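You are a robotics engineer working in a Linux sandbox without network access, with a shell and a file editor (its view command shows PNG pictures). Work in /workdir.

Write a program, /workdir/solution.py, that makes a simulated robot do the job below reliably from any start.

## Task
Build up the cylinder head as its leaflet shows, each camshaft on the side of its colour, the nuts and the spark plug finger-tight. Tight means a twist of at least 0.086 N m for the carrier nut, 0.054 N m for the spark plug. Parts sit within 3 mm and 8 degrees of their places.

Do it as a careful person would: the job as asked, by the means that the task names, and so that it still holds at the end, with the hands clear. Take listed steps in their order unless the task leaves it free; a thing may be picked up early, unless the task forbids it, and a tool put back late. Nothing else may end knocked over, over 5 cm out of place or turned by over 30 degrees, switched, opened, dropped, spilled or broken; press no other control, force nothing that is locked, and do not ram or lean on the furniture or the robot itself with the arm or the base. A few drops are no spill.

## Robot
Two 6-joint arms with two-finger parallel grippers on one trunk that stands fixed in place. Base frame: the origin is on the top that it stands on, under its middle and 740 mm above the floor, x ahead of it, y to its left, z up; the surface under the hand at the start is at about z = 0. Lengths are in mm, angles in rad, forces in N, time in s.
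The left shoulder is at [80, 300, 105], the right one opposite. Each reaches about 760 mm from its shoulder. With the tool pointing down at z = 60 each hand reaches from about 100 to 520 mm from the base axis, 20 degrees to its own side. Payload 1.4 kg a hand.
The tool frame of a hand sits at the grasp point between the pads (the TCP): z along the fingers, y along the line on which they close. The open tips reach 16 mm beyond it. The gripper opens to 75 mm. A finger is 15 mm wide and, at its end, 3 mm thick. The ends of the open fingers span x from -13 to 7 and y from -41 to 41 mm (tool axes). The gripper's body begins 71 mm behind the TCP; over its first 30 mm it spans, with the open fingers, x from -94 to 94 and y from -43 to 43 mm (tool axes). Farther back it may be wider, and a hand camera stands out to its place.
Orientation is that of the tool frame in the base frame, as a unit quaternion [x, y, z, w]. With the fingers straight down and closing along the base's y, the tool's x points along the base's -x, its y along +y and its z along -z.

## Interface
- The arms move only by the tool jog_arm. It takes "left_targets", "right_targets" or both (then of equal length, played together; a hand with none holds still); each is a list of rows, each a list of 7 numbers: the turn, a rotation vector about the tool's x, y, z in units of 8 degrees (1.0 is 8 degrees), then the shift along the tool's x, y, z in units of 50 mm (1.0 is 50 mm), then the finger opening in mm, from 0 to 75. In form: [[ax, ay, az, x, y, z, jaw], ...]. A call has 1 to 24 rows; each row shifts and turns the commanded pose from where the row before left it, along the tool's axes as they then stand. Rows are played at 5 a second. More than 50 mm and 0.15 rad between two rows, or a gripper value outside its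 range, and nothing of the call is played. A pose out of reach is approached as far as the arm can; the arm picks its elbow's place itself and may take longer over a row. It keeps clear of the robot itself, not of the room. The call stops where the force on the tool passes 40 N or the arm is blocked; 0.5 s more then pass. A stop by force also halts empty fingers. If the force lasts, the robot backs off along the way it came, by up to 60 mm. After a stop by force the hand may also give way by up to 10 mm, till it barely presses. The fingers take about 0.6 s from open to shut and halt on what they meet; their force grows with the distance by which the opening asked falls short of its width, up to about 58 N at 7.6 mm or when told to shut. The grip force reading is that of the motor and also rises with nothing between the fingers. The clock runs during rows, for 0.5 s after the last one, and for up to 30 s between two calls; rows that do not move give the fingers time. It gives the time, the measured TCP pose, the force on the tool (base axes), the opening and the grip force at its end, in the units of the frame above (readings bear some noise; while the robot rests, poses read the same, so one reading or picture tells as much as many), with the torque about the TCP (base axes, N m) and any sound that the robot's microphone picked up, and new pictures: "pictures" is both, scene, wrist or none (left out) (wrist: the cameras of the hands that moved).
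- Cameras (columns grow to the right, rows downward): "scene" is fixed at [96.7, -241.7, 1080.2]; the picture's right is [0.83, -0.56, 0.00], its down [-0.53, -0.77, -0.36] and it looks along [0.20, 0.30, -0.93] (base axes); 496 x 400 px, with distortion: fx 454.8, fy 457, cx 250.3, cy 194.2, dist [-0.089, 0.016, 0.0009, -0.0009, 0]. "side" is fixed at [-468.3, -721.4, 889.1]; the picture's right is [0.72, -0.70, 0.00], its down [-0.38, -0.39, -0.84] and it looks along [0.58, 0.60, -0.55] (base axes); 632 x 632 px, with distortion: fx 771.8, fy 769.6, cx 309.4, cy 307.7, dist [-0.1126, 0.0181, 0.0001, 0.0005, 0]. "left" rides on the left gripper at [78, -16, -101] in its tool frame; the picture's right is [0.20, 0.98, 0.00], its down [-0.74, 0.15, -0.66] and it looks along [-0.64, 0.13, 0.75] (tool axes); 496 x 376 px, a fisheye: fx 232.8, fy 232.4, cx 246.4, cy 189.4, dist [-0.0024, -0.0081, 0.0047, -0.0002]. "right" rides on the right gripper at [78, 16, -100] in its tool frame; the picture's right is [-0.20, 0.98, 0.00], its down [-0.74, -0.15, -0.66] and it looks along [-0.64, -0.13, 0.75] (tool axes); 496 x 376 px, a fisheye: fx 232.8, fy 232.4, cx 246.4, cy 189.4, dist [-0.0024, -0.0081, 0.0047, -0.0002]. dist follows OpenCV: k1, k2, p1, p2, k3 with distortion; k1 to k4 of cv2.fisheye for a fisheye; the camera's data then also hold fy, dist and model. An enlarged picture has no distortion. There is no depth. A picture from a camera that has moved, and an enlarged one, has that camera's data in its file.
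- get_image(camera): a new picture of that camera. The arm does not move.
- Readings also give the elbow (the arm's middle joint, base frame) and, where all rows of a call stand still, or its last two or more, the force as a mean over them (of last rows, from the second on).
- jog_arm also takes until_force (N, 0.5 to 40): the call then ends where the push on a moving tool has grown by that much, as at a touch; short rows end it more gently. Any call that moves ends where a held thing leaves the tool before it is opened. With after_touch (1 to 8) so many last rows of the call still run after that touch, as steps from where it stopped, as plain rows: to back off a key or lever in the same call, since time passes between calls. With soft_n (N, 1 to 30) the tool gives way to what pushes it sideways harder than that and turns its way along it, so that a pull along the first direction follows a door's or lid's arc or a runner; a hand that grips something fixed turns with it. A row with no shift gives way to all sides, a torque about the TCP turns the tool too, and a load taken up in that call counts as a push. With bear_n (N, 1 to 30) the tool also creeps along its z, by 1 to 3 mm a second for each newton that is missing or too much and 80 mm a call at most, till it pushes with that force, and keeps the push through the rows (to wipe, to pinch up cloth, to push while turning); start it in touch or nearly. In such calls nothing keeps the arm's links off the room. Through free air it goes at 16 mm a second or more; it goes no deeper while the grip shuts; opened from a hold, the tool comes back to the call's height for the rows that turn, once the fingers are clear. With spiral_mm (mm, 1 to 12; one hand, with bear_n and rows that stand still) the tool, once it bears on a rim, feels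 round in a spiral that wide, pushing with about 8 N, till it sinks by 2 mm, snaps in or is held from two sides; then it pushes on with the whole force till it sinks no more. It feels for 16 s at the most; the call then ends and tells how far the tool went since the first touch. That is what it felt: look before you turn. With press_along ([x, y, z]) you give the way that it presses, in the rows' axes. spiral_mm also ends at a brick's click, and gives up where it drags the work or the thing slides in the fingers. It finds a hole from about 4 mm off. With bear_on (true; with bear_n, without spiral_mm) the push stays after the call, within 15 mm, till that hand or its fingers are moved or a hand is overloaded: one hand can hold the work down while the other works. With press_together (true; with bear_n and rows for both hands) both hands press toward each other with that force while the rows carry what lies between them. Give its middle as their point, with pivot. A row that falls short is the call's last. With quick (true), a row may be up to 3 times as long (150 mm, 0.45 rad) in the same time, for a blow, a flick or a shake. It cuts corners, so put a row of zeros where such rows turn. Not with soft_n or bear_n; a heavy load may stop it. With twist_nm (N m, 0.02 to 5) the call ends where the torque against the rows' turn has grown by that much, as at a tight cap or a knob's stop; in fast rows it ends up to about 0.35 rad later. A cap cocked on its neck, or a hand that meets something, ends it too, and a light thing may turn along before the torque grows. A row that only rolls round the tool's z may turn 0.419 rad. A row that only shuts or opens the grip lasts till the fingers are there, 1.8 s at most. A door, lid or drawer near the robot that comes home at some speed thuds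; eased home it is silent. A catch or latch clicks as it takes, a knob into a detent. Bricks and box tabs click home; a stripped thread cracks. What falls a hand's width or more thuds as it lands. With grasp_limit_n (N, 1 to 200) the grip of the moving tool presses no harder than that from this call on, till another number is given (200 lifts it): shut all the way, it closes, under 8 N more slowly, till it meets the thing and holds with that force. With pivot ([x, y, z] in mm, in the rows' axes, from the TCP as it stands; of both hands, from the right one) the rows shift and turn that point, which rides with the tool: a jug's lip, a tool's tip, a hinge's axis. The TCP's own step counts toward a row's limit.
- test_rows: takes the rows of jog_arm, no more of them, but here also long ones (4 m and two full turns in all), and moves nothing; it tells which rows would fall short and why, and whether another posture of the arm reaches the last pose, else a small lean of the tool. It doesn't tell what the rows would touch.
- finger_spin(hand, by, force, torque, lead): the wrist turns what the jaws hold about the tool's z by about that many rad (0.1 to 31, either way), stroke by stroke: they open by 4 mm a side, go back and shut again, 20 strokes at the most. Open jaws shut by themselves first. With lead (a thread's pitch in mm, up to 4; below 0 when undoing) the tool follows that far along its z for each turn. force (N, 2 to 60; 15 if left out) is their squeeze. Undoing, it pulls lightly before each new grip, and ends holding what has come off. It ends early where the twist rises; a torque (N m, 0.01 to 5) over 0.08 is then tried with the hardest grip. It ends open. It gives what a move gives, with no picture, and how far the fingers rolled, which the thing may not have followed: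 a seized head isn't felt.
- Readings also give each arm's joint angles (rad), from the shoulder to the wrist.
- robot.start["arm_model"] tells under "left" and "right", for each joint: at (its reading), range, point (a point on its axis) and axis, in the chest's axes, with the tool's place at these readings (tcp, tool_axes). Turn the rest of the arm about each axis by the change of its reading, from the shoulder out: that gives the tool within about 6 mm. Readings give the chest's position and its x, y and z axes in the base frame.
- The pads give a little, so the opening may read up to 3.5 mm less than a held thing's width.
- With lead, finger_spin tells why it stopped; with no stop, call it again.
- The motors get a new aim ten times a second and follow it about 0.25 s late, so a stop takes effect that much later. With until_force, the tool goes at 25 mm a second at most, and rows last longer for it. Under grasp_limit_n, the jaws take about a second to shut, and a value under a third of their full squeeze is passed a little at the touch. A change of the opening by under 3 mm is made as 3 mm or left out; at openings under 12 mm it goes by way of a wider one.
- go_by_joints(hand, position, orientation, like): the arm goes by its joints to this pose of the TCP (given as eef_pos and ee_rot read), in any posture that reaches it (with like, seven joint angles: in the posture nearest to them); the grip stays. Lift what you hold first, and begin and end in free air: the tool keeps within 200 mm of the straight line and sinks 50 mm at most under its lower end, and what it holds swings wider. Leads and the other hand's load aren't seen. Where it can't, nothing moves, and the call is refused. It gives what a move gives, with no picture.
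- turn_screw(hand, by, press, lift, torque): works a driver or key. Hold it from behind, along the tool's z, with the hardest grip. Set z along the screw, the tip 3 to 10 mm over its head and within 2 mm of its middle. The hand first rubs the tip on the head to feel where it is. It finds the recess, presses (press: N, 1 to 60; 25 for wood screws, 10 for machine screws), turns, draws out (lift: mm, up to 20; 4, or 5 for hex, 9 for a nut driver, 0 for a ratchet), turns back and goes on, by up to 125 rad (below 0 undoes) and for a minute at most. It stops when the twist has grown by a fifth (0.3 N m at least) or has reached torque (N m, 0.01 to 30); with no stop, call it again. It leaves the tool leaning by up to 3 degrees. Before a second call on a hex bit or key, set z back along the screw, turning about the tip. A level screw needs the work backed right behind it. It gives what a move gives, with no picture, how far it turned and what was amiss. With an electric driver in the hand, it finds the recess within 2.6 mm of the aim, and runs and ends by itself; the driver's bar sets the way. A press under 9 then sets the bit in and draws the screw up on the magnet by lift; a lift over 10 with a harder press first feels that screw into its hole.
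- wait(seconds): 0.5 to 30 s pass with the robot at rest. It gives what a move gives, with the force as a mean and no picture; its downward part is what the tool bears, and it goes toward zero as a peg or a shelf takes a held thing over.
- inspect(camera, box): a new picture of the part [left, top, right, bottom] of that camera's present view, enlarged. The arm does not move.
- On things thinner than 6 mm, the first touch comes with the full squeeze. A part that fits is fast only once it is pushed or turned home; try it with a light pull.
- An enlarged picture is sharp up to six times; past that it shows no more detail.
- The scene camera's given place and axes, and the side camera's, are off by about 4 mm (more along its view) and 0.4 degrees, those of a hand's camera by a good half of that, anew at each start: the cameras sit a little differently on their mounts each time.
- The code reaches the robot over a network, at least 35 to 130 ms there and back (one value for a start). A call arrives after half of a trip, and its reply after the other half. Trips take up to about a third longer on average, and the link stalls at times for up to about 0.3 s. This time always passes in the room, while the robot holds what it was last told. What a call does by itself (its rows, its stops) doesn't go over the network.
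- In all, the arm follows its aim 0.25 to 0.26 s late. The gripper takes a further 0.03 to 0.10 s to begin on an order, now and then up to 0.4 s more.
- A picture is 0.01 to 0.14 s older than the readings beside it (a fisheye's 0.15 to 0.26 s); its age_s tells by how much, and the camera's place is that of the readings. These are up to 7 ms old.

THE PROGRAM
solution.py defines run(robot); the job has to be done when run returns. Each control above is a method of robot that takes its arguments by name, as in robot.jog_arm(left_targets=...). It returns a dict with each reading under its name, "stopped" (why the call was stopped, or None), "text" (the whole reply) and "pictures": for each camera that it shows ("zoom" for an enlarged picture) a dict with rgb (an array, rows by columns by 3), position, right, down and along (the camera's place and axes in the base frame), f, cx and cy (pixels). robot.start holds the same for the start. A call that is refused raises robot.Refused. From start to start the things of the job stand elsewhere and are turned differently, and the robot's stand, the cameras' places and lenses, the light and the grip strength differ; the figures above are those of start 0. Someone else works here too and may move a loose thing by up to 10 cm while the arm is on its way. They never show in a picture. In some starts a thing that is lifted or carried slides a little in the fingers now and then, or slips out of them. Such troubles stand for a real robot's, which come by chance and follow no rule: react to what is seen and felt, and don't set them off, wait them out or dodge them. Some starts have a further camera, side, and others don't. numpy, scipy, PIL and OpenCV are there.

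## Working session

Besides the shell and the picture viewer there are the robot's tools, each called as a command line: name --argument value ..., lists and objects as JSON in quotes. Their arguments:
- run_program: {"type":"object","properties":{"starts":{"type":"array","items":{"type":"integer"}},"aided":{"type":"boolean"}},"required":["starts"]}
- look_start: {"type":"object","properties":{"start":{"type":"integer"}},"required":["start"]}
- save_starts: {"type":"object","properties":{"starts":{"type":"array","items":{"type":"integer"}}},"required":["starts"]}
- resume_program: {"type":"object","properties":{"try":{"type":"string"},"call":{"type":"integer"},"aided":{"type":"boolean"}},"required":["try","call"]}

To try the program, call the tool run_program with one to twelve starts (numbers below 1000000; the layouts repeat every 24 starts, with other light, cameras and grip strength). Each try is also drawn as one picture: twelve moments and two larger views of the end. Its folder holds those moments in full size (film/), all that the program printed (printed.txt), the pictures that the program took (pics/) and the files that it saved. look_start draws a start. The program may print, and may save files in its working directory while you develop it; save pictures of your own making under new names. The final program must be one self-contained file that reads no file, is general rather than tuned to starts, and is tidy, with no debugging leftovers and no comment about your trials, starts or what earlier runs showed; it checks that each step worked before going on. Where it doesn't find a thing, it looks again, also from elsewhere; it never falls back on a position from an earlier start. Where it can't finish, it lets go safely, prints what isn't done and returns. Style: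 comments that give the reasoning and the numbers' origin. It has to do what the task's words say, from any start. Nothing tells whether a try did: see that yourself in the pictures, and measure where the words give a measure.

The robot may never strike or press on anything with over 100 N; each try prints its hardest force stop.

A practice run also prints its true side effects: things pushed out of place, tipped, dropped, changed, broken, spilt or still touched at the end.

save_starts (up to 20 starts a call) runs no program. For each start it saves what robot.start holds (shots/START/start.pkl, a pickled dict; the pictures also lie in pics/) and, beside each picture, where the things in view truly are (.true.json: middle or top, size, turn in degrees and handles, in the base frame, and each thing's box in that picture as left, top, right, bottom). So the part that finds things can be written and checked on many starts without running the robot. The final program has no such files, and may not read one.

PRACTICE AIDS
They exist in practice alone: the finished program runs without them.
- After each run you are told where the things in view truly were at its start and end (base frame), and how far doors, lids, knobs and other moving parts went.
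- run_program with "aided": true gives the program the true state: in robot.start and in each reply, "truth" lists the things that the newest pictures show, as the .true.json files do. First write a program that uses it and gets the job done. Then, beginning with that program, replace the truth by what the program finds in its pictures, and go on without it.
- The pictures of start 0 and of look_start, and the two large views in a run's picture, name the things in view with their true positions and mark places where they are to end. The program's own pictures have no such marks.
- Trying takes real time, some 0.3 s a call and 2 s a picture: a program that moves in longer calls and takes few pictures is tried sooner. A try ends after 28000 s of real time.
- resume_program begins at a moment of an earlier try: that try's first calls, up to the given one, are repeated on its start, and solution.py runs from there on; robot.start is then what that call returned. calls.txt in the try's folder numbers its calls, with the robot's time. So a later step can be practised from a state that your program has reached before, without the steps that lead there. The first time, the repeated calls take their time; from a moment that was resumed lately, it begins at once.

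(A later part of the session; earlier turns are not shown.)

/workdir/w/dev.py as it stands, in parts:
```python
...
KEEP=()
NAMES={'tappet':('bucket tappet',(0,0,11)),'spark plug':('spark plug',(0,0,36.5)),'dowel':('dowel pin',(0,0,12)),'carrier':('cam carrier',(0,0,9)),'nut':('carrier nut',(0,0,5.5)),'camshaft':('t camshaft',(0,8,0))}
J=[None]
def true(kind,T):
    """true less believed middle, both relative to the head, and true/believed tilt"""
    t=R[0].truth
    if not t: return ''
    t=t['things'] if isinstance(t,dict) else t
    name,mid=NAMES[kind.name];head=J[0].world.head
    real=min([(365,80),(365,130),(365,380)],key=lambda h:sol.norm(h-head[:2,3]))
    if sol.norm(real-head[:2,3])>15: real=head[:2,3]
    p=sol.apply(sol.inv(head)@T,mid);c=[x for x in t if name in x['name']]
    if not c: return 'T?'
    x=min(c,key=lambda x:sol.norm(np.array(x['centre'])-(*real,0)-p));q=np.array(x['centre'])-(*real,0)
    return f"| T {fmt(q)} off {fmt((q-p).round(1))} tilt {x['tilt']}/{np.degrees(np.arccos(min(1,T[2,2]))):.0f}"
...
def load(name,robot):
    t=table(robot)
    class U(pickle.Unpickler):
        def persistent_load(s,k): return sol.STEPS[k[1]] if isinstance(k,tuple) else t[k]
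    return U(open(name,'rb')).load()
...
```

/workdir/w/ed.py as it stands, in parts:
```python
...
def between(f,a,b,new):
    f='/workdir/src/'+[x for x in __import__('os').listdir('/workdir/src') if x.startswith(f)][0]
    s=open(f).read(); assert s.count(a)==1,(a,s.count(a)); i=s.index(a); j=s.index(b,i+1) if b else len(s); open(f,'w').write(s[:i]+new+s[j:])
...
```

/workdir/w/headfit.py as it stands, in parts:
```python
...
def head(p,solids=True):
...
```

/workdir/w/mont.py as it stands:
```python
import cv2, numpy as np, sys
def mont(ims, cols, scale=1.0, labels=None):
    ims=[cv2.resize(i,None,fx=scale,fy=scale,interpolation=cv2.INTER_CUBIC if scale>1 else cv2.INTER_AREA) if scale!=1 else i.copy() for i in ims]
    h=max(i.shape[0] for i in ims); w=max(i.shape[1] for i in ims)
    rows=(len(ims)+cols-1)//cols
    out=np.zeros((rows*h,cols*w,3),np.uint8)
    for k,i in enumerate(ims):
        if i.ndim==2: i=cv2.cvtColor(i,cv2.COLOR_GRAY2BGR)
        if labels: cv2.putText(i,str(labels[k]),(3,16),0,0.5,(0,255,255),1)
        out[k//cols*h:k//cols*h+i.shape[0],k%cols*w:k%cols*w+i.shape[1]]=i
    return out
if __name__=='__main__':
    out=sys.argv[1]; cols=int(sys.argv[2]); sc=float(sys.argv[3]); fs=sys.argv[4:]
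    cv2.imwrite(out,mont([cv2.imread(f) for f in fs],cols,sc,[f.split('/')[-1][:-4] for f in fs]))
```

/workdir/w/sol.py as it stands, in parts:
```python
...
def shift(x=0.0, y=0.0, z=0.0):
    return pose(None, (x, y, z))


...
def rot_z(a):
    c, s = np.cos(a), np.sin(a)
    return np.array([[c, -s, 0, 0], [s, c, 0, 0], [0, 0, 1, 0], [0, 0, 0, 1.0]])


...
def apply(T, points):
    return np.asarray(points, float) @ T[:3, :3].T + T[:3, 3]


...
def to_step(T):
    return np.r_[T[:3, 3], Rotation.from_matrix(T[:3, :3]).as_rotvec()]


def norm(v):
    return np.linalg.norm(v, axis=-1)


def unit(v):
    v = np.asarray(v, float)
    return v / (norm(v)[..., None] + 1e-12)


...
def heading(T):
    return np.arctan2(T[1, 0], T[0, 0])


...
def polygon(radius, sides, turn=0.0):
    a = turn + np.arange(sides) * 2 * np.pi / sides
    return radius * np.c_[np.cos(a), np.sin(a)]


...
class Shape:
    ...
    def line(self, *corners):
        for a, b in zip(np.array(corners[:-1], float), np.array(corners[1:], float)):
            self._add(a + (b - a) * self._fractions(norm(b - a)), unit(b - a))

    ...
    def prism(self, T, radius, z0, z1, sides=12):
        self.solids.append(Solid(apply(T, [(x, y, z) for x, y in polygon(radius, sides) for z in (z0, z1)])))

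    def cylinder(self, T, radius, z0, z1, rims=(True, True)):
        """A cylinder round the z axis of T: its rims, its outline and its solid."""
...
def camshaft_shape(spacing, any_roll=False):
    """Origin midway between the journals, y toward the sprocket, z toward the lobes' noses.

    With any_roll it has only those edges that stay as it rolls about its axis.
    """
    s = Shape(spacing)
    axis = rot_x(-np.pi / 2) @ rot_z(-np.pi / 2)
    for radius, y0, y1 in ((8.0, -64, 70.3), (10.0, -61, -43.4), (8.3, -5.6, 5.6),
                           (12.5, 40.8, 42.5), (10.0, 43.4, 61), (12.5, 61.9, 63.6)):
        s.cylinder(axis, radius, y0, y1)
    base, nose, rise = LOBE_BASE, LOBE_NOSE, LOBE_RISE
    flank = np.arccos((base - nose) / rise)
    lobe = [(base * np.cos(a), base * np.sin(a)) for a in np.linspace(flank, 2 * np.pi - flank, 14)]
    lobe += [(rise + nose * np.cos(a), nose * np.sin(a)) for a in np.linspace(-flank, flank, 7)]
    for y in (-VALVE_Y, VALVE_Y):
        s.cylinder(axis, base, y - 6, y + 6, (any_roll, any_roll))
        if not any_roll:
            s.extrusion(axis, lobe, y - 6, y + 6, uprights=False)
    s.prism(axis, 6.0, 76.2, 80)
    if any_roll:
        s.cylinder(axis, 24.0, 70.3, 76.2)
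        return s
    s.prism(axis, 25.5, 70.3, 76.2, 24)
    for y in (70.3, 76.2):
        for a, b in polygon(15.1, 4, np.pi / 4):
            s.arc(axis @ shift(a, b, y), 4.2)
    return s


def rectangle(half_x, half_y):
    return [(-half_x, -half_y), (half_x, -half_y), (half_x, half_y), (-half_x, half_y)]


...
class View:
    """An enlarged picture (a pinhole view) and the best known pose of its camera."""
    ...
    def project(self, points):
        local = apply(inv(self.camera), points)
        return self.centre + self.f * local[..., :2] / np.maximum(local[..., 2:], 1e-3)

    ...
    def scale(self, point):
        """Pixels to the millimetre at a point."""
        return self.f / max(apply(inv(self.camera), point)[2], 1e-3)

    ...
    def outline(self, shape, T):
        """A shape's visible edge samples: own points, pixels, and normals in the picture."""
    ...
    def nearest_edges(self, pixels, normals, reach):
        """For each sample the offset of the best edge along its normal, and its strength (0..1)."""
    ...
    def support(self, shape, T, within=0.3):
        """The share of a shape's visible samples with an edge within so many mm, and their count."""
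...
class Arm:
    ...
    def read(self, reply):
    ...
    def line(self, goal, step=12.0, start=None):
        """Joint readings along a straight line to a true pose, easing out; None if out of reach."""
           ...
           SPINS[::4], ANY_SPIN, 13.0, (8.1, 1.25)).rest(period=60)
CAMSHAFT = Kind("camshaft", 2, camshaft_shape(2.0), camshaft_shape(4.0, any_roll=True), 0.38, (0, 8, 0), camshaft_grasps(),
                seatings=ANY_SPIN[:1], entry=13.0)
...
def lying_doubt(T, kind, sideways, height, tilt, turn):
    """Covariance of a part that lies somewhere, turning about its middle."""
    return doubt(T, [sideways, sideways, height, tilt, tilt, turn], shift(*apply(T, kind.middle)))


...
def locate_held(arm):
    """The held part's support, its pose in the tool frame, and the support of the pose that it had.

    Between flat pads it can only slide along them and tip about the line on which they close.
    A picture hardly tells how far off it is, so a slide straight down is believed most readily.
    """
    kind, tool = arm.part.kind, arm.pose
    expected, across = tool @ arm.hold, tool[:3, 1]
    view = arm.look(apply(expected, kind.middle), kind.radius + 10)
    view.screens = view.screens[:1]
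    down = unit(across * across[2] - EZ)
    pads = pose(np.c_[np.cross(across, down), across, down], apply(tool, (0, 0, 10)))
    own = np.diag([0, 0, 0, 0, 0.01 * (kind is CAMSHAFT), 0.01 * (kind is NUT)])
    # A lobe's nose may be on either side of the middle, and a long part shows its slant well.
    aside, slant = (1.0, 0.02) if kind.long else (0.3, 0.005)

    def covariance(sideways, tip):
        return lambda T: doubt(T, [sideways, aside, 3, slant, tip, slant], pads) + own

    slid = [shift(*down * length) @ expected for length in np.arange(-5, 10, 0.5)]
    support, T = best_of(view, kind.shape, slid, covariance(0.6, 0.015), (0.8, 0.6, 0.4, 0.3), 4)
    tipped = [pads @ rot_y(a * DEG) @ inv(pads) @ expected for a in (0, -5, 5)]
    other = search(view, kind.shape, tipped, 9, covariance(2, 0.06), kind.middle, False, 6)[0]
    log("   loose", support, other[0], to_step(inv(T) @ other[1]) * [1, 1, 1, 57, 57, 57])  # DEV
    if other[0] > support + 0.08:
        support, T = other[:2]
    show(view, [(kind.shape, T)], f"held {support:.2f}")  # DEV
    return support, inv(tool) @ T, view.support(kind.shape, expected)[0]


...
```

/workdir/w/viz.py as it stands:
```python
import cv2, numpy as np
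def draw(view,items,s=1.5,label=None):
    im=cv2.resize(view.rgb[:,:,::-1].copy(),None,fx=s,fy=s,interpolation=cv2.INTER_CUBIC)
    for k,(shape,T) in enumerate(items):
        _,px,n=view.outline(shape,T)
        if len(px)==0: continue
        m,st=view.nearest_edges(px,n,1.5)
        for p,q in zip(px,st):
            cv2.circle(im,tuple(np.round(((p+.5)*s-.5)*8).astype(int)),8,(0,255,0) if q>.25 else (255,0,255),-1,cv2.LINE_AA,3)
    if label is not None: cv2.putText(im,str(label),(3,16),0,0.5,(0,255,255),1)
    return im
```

resume_program --try "028_start9" --call 459 --aided true

```text
start 9: the program ran to its end; ended at 905 s after 105 calls; force stops 0; side effects: none; picture: runs/030_start9/film.png
truly, at the start (base frame, mm): blue inlet camshaft middle [452.0, 285.0, 34.0], turned -90.0 degrees; red exhaust camshaft middle [368.0, 285.0, 34.0], turned -90.0 degrees; bucket tappet middle [313.0, 243.0, 11.0], turned -104.0 degrees; bucket tappet middle [536.0, 183.0, 11.0], turned 98.0 degrees; bucket tappet middle [128.0, 242.0, 11.0], turned 97.0 degrees; bucket tappet middle [515.0, 336.0, 11.0], turned 86.0 degrees; dowel pin middle [236.0, 129.0, 12.0], turned -93.0 degrees; cam carrier middle [318.0, -116.0, 9.0], turned 133.0 degrees; dowel pin middle [515.0, 24.0, 12.0], turned 154.0 degrees; cam carrier middle [267.0, 226.0, 9.0], turned 176.0 degrees; carrier nut middle [269.0, -24.0, 6.0], turned 0.0 degrees; carrier nut middle [522.0, -8.0, 6.0], turned 1.0 degrees; carrier nut middle [157.0, 78.0, 6.0], turned 109.0 degrees; carrier nut middle [547.0, -192.0, 6.0], turned 139.0 degrees; spark plug middle [426.0, -123.0, 48.0], turned -101.0 degrees; large golden gear middle [377.0, -285.0, 19.0], turned -90.0 degrees
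truly, at the end (base frame, mm): blue inlet camshaft middle [404.0, 89.0, 98.0], turned -90.0 degrees; red exhaust camshaft middle [368.0, 285.0, 34.0], turned -90.0 degrees; bucket tappet middle [403.0, 99.0, 73.0], turned 166.0 degrees; bucket tappet middle [403.0, 61.0, 73.0], turned 38.0 degrees; bucket tappet middle [327.0, 62.0, 73.0], turned 157.0 degrees; bucket tappet middle [327.0, 99.0, 73.0], turned 71.0 degrees; dowel pin middle [365.0, 132.0, 99.0], turned -4.0 degrees; cam carrier middle [318.0, -116.0, 9.0], turned 133.0 degrees; dowel pin middle [365.0, 28.0, 99.0], turned 154.0 degrees; cam carrier middle [267.0, 226.0, 9.0], turned 176.0 degrees; carrier nut middle [269.0, -24.0, 6.0], turned 0.0 degrees; carrier nut middle [522.0, -8.0, 6.0], turned 1.0 degrees; carrier nut middle [157.0, 78.0, 6.0], turned 109.0 degrees; carrier nut middle [547.0, -192.0, 6.0], turned 139.0 degrees; spark plug middle [365.0, 80.0, 99.0], turned -31.0 degrees; camshaft rest middle [410.0, 277.0, 16.0], turned -90.0 degrees
END ok 8 calls 564 real 320 cpu 15
```

```bash
cd /workdir/runs; cut -c1-160 030_start9/log.txt | grep -v "head\|loose" | head -22; cd ../w; cat > rect.py <<'EOF'
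import pickle,cv2,numpy as np,glob,sys
from sol import *
def loadview(f):
    p,cam,Ts=pickle.load(open(f,'rb'));p=dict(p,rgb=cv2.imdecode(p['rgb'],1));return View(p,cam),Ts
def face(v,T,y,half=30,n=600):
    g=np.linspace(-half,half,n);X,Z=np.meshgrid(g,-g);P=apply(T,np.stack([X,np.full_like(X,y),Z],-1))
    return cv2.remap(v.rgb,v.project(P).astype(np.float32),None,cv2.INTER_CUBIC)[...,::-1].copy()
if __name__=='__main__':
    fs=sorted(glob.glob('../runs/030_start9/dbg/*.pkl'));print(fs[:6])
    v,(T,)=loadview(fs[3]);a=face(v,T,76.2);b=face(v,T,80.5)
    for im in(a,b):
        for r in(10,20,22,24,26): cv2.circle(im,(300,300),r*10,(0,255,255),1)
    cv2.imwrite('/tmp/m.jpg',np.hstack([a,b]))
EOF
python rect.py
```

```text
459 STEP 7 camshaft
459  fetch camshaft [437. 277. 34.] left grasp 182 2.13 4.68
463    best [(0, 0.7), (160, 0.61), (167, 0.58), (173, 0.61), (-172, 0.6), (-172, 0.6), (154, 0.59), (-162, 0.61), (-172, 0.6), (-158, 0.59)]
463    part 0.70 [-0.4 -0.8 -1.2] [0.2 0.2 -0.3] | T [101.5 211.8 34. ] off [15.9 8.5 -0. ] tilt 0/0
465    best [(-2, 0.68), (-2, 0.67), (173, 0.56), (168, 0.57), (-172, 0.57), (-162, 0.56), (124, 0.56), (132, 0.56), (161, 0.57), (154, 0.56)]
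465    part 0.68 [0.3 0.1 0.4] [0. -1.8 0.1] | T [101.5 211.8 34. ] off [15.7 8.4 -0.4] tilt 0/2
469    grasp [0.3 0. -0.9] gap 27.30 57.30
471    held 0.66 0.55 27.30 [-0.3 0.2 0.5 1.4 0.2 -1. ] | T [97.5 211.8 46. ] off [16.7 9.5 0.4] tilt 1/2
471  deliver seat 2.12 0.00 0.08
475    held 0.72 0.71 27.30 [-0.1 0.1 0.1 -0.1 -0.2 -0.1] | T [48.5 19.8 118. ] off [13.7 8.2 0.7] tilt 3/3
486    aim [0.7 1.4 -1. ] [0.3 -0.6 0.1]
497    aim [-0.9 -0.9 -1.6] [-0.5 0. -0.1]
508    aim [0.7 -0. -0.1] [-0.3 -0.4 0.1]
511    aim [1.3 1.2 -0. ] [0.2 -0.4 0.3]
512     z 12.00 [-2.1 0.4 10.8] [4.5, -1.9, -1.5] | T [51.5 17.8 110. ] off [15.6 9.4 1.1] tilt 0/1
513     z 8.50 [-1.5 1.2 6.5] [1.7, -0.9, -4.0] | T [51.5 17.8 105. ] off [15. 8.6 0.4] tilt 0/1
514     z 5.00 [-0.2 0.7 4.8] [2.3, -1.2, -3.1] | T [52.5 17.8 104. ] off [14.7 9.1 1.2] tilt 0/0
515     z 1.50 [-0.3 0.8 4.9] [2.7, -1.5, 3.5] | T [52.5 17.8 104. ] off [14.8 9. 1.1] tilt 0/0
516     z -2.00 [-0.3 0.5 3.6] [1.4, -1.2, 3.3] | T [52.5 17.8 102. ] off [14.8 9.3 0.4] tilt 3/0
517     z -5.50 [-0.7 0.1 3.7] [3.5, -2.3, 5.1] | T [52.5 17.8 102. ] off [15.2 9.7 0.3] tilt 3/1
518     z -9.00 [-0.4 0.2 3.7] [3.1, -1.2, 7.3] | T [52.5 17.8 102. ] off [14.9 9.6 0.4] tilt 3/1
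519    held 0.75 0.33 27.30 [-0.3 -0.1 0. 0.2 3.2 0.4] | T [52.5 17.8 102. ] off [15.1 9.8 1.1] tilt 3/3
['../runs/030_start9/dbg/0463.pkl', '../runs/030_start9/dbg/0465.pkl', '../runs/030_start9/dbg/0471.pkl', '../runs/030_start9/dbg/0475.pkl', '../runs/030_start9/dbg/0519.pkl', '../runs/030_start9/dbg/0522.pkl']
```

View /tmp/m.jpg

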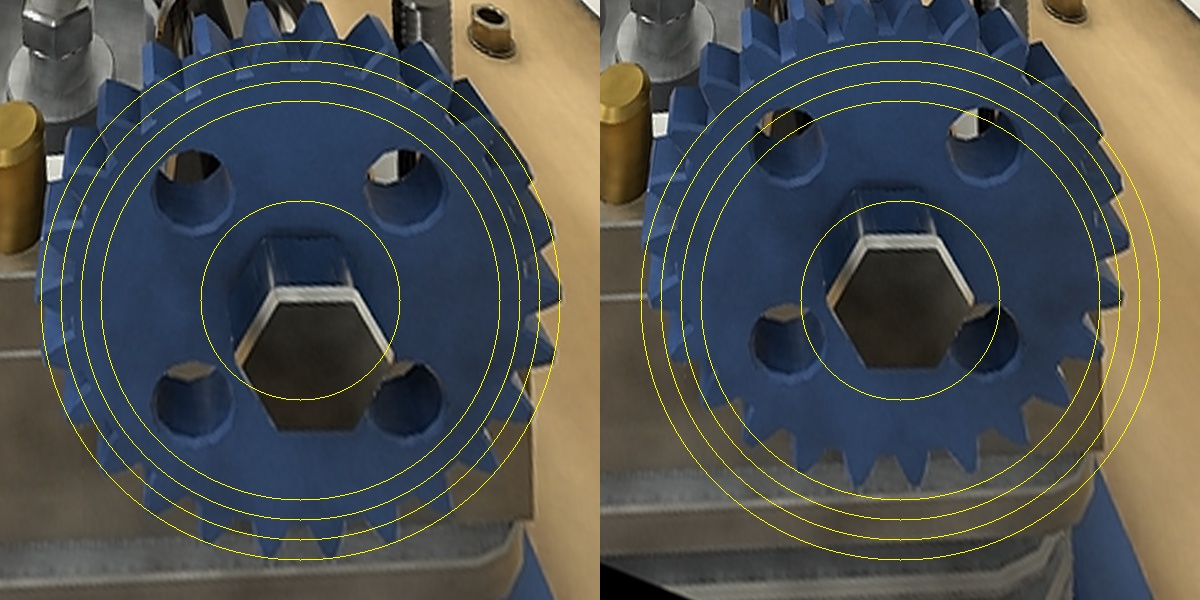

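```bash
cd /workdir/runs; sed -i 's/-head\[:2,3\])>15/-head[:2,3])>30/' ../w/dev.py; cut -c1-130 030_start9/log.txt | grep -v "head\|loose\|best\|aim" | sed 's/\[[-0-9.]*, [-0-9.]*, /[/' | tail -n +16; cd ../w; python - <<'EOF'
import pickle,dev,types
from rect import *
job,n=dev.load('../runs/028_start9/snap/459.pkl',None);print(job.world.head[:2,3],heading(job.world.head)/DEG)
EOF
```

```text
519    held 0.75 0.33 27.30 [-0.3 -0.1 0. 0.2 3.2 0.4] | T [52.5 17.8 102. ] off [15.1 9.8 1.1] tilt 3/3
520 TROUBLE the camshaft did not go in
520  deliver seat 2.41 0.00 0.08
522    held 0.72 0.75 27.30 [0. 0. 0.1 -0.1 0. 0. ] | T [49.5 19.8 120. ] off [14.6 8.1 0.8] tilt 1/1
555     z 12.00 [-1. 1.1 10.4] [-2.4] | T [51.5 16.8 109. ] off [14.5 7.7 0.5] tilt 0/0
556     z 8.50 [-1. -0.7 5.5] [-3.7] | T [51.5 15.8 104. ] off [14.5 8.5 0.5] tilt 0/0
557     z 5.00 [0. -0.2 3.9] [-4.0] | T [52.5 15.8 103. ] off [14.4 8. 1.1] tilt 0/0
558     z 1.50 [-0.2 -0.3 1.8] [-3.6] | T [52.5 15.8 100. ] off [14.6 8.1 0.2] tilt 0/0
559     z -2.00 [0. -0.3 0. ] [1.3] | T [52.5 15.8 99. ] off [14.4 8.1 1. ] tilt 0/0
560     z -5.50 [0.1 -0.3 -0.2] [4.1] | T [52.5 15.8 98. ] off [14.3 8.1 0.2] tilt 0/0
564    part 0.66 [0.5 0.4 -0.4] [0.2 3.8 -0. ] | T [53.5 15.8 98. ] off [14.8 7.7 0.6] tilt 3/4
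564   confirm camshaft [0.6 0.1 -0.6] 3.73
564 SNAP clock 904 real 320 cpu 15
564 END ok
[350.5  73.2] -0.06876121441011428
```

```bash
cd /workdir/w; ./E <<'EOF'
between('25','    s.prism(axis, 6.0, 76.2, 80)','def rectangle','''    s.prism(axis, 7.5, 76.2, 81)
    if any_roll:
        s.cylinder(axis, 24.5, 70.3, 76.2)
        return s
    s.prism(axis, 26.0, 70.3, 76.2, 26)
    for y in (70.3, 76.2):
        for a, b in polygon(15.1, 4, np.pi / 4):
            s.arc(axis @ shift(a, b, y), 4.2)
        for tooth, side in itertools.product(range(26), SIGNS):
            s.line(*apply(axis @ rot_z(np.pi / 2 + tooth * np.pi / 13), [(22.8, side * 1.95, y), (26, side * 0.5, y)]))
    bolt = apply(axis, [(a, b, 81) for a, b in polygon(7.1, 6, np.pi / 2)])
    s.line(*bolt, bolt[0])
    return s


''')
sub('25','(8.0, -64, 70.3)','(8.0, -63, 70.3)')
sub('55','0.38, (0, 8, 0)','0.38, (0, 9, 0)')
sub('75','(0.8, 0.6, 0.4, 0.3), 4)','(1.5, 1.0)[:2 * kind.long] + (0.8, 0.6, 0.4, 0.3), 4)')
s=open('dev.py').read().replace("(0,8,0))}","(0,9,0))}");open('dev.py','w').write(s)
EOF
cat > camfit.py <<'EOF'
from rect import *
import viz,sol
from mont import mont
sol.log=lambda *a:None
np.set_printoptions(precision=1,suppress=True,linewidth=200)
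S=CAMSHAFT.shape;ims=[];rows=[]
for f in sorted(glob.glob('../runs/030_start9/dbg/*.pkl')):
    v,(T,)=loadview(f);held=glob.glob(f[:-4]+'_held.jpg')
    if held:
        pass
    P,info=fit([v],S,T,lying_doubt(T,CAMSHAFT,3,3,.05,.05),(1.5,1,.6,.4,.3))
    print(f[-8:],bool(held),round(v.support(S,T)[0],2),round(v.support(S,P)[0],2),to_step(inv(T)@P)*[1,1,1,57,57,57],'sd',np.sqrt(np.diag(np.linalg.inv(info)))[:3].round(2)*10)
    ims.append(viz.draw(v,[(S,P)],1.2))
    pts,pix,n=v.outline(S,P);sc=v.scale(P[:3,3]);miss,st=v.nearest_edges(pix,n,round(2*sc)/2)
    rad=pts*(1,0,1);r=norm(rad)
    dy=((v.project(apply(P,pts+(0,.1,0)))-pix)*n).sum(1)*10;dr=((v.project(apply(P,pts+.1*unit(rad)))-pix)*n).sum(1)*10
    rows+=[(round(p[1],1),round(a,1),m,s,b,c) for p,a,m,s,b,c in zip(pts,r,miss,st,dy,dr)]
rows=np.array(rows)
for y in np.unique(rows[:,0]):
    for lo,hi in((0,9),(9,11),(11,12.7),(12.7,21),(21,30)):
        g=rows[(rows[:,0]==y)&(rows[:,1]>lo)&(rows[:,1]<=hi)]
        if len(g)>40:
            w=g[:,3];x=np.zeros(2)
            for _ in range(5):
                ww=w/(1+(g[:,2]-g[:,4:]@x)**2)**2;x=np.linalg.solve(g[:,4:].T@(g[:,4:]*ww[:,None])+np.eye(2),g[:,4:].T@(ww*g[:,2]))
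            print(y,lo,len(g),round(w.mean(),2),x.round(2).tolist(),end=' | ')
cv2.imwrite('/tmp/m.jpg',mont([ims[0],ims[3],ims[-1]],3))
EOF
python camfit.py
```

```text
0463.pkl False 0.54 0.76 [ 0.2 -1.6 -1.2 -0.  -0.3  0.1] sd [0.7 1.7 2. ]
0465.pkl False 0.53 0.75 [ 0.1 -1.3 -0.8  0.   1.5  0. ] sd [0.6 1.3 1.6]
0471.pkl True 0.67 0.67 [ 0.1 -0.4 -0.2 -0.1 -0.2  0.1] sd [0.9 1.5 1.5]
0475.pkl True 0.73 0.72 [-0.  -0.2 -0.1 -0.1 -0.  -0.1] sd [0.8 1.4 1.3]
0519.pkl True 0.77 0.75 [ 0.  -0.1 -0.   0.  -0.  -0. ] sd [0.7 1.5 1.3]
0522.pkl True 0.73 0.72 [ 0.1 -0.1  0.  -0.  -0.1  0.1] sd [0.9 1.5 1.4]
0564.pkl False 0.5 0.71 [ 0.2 -1.1 -0.7  0.1 -0.6 -0. ] sd [0.7 1.6 1.7]
-61.0 9 103 0.61 [-0.08, 0.02] | -43.4 9 60 0.62 [0.37, -0.06] | -25.0 12.7 176 0.56 [-0.4, 0.14] | -13.0 12.7 215 0.9 [0.24, -0.06] | -5.6 0 49 0.87 [0.3, 0.18] | 13.0 12.7 176 0.8 [0.12, 0.16] | 25.0 12.7 222 0.84 [0.61, 0.15] | 40.8 11 133 0.58 [0.46, -0.03] | 42.5 11 142 0.69 [0.53, 0.03] | 43.4 9 89 0.39 [0.65, 0.17] | 76.2 11 63 0.6 [-0.01, -0.09] | 76.2 12.7 258 0.61 [-0.02, 0.04] | 76.2 21 728 0.5 [-0.05, 0.07] | 81.0 0 168 0.78 [0.21, -0.17] | 
```

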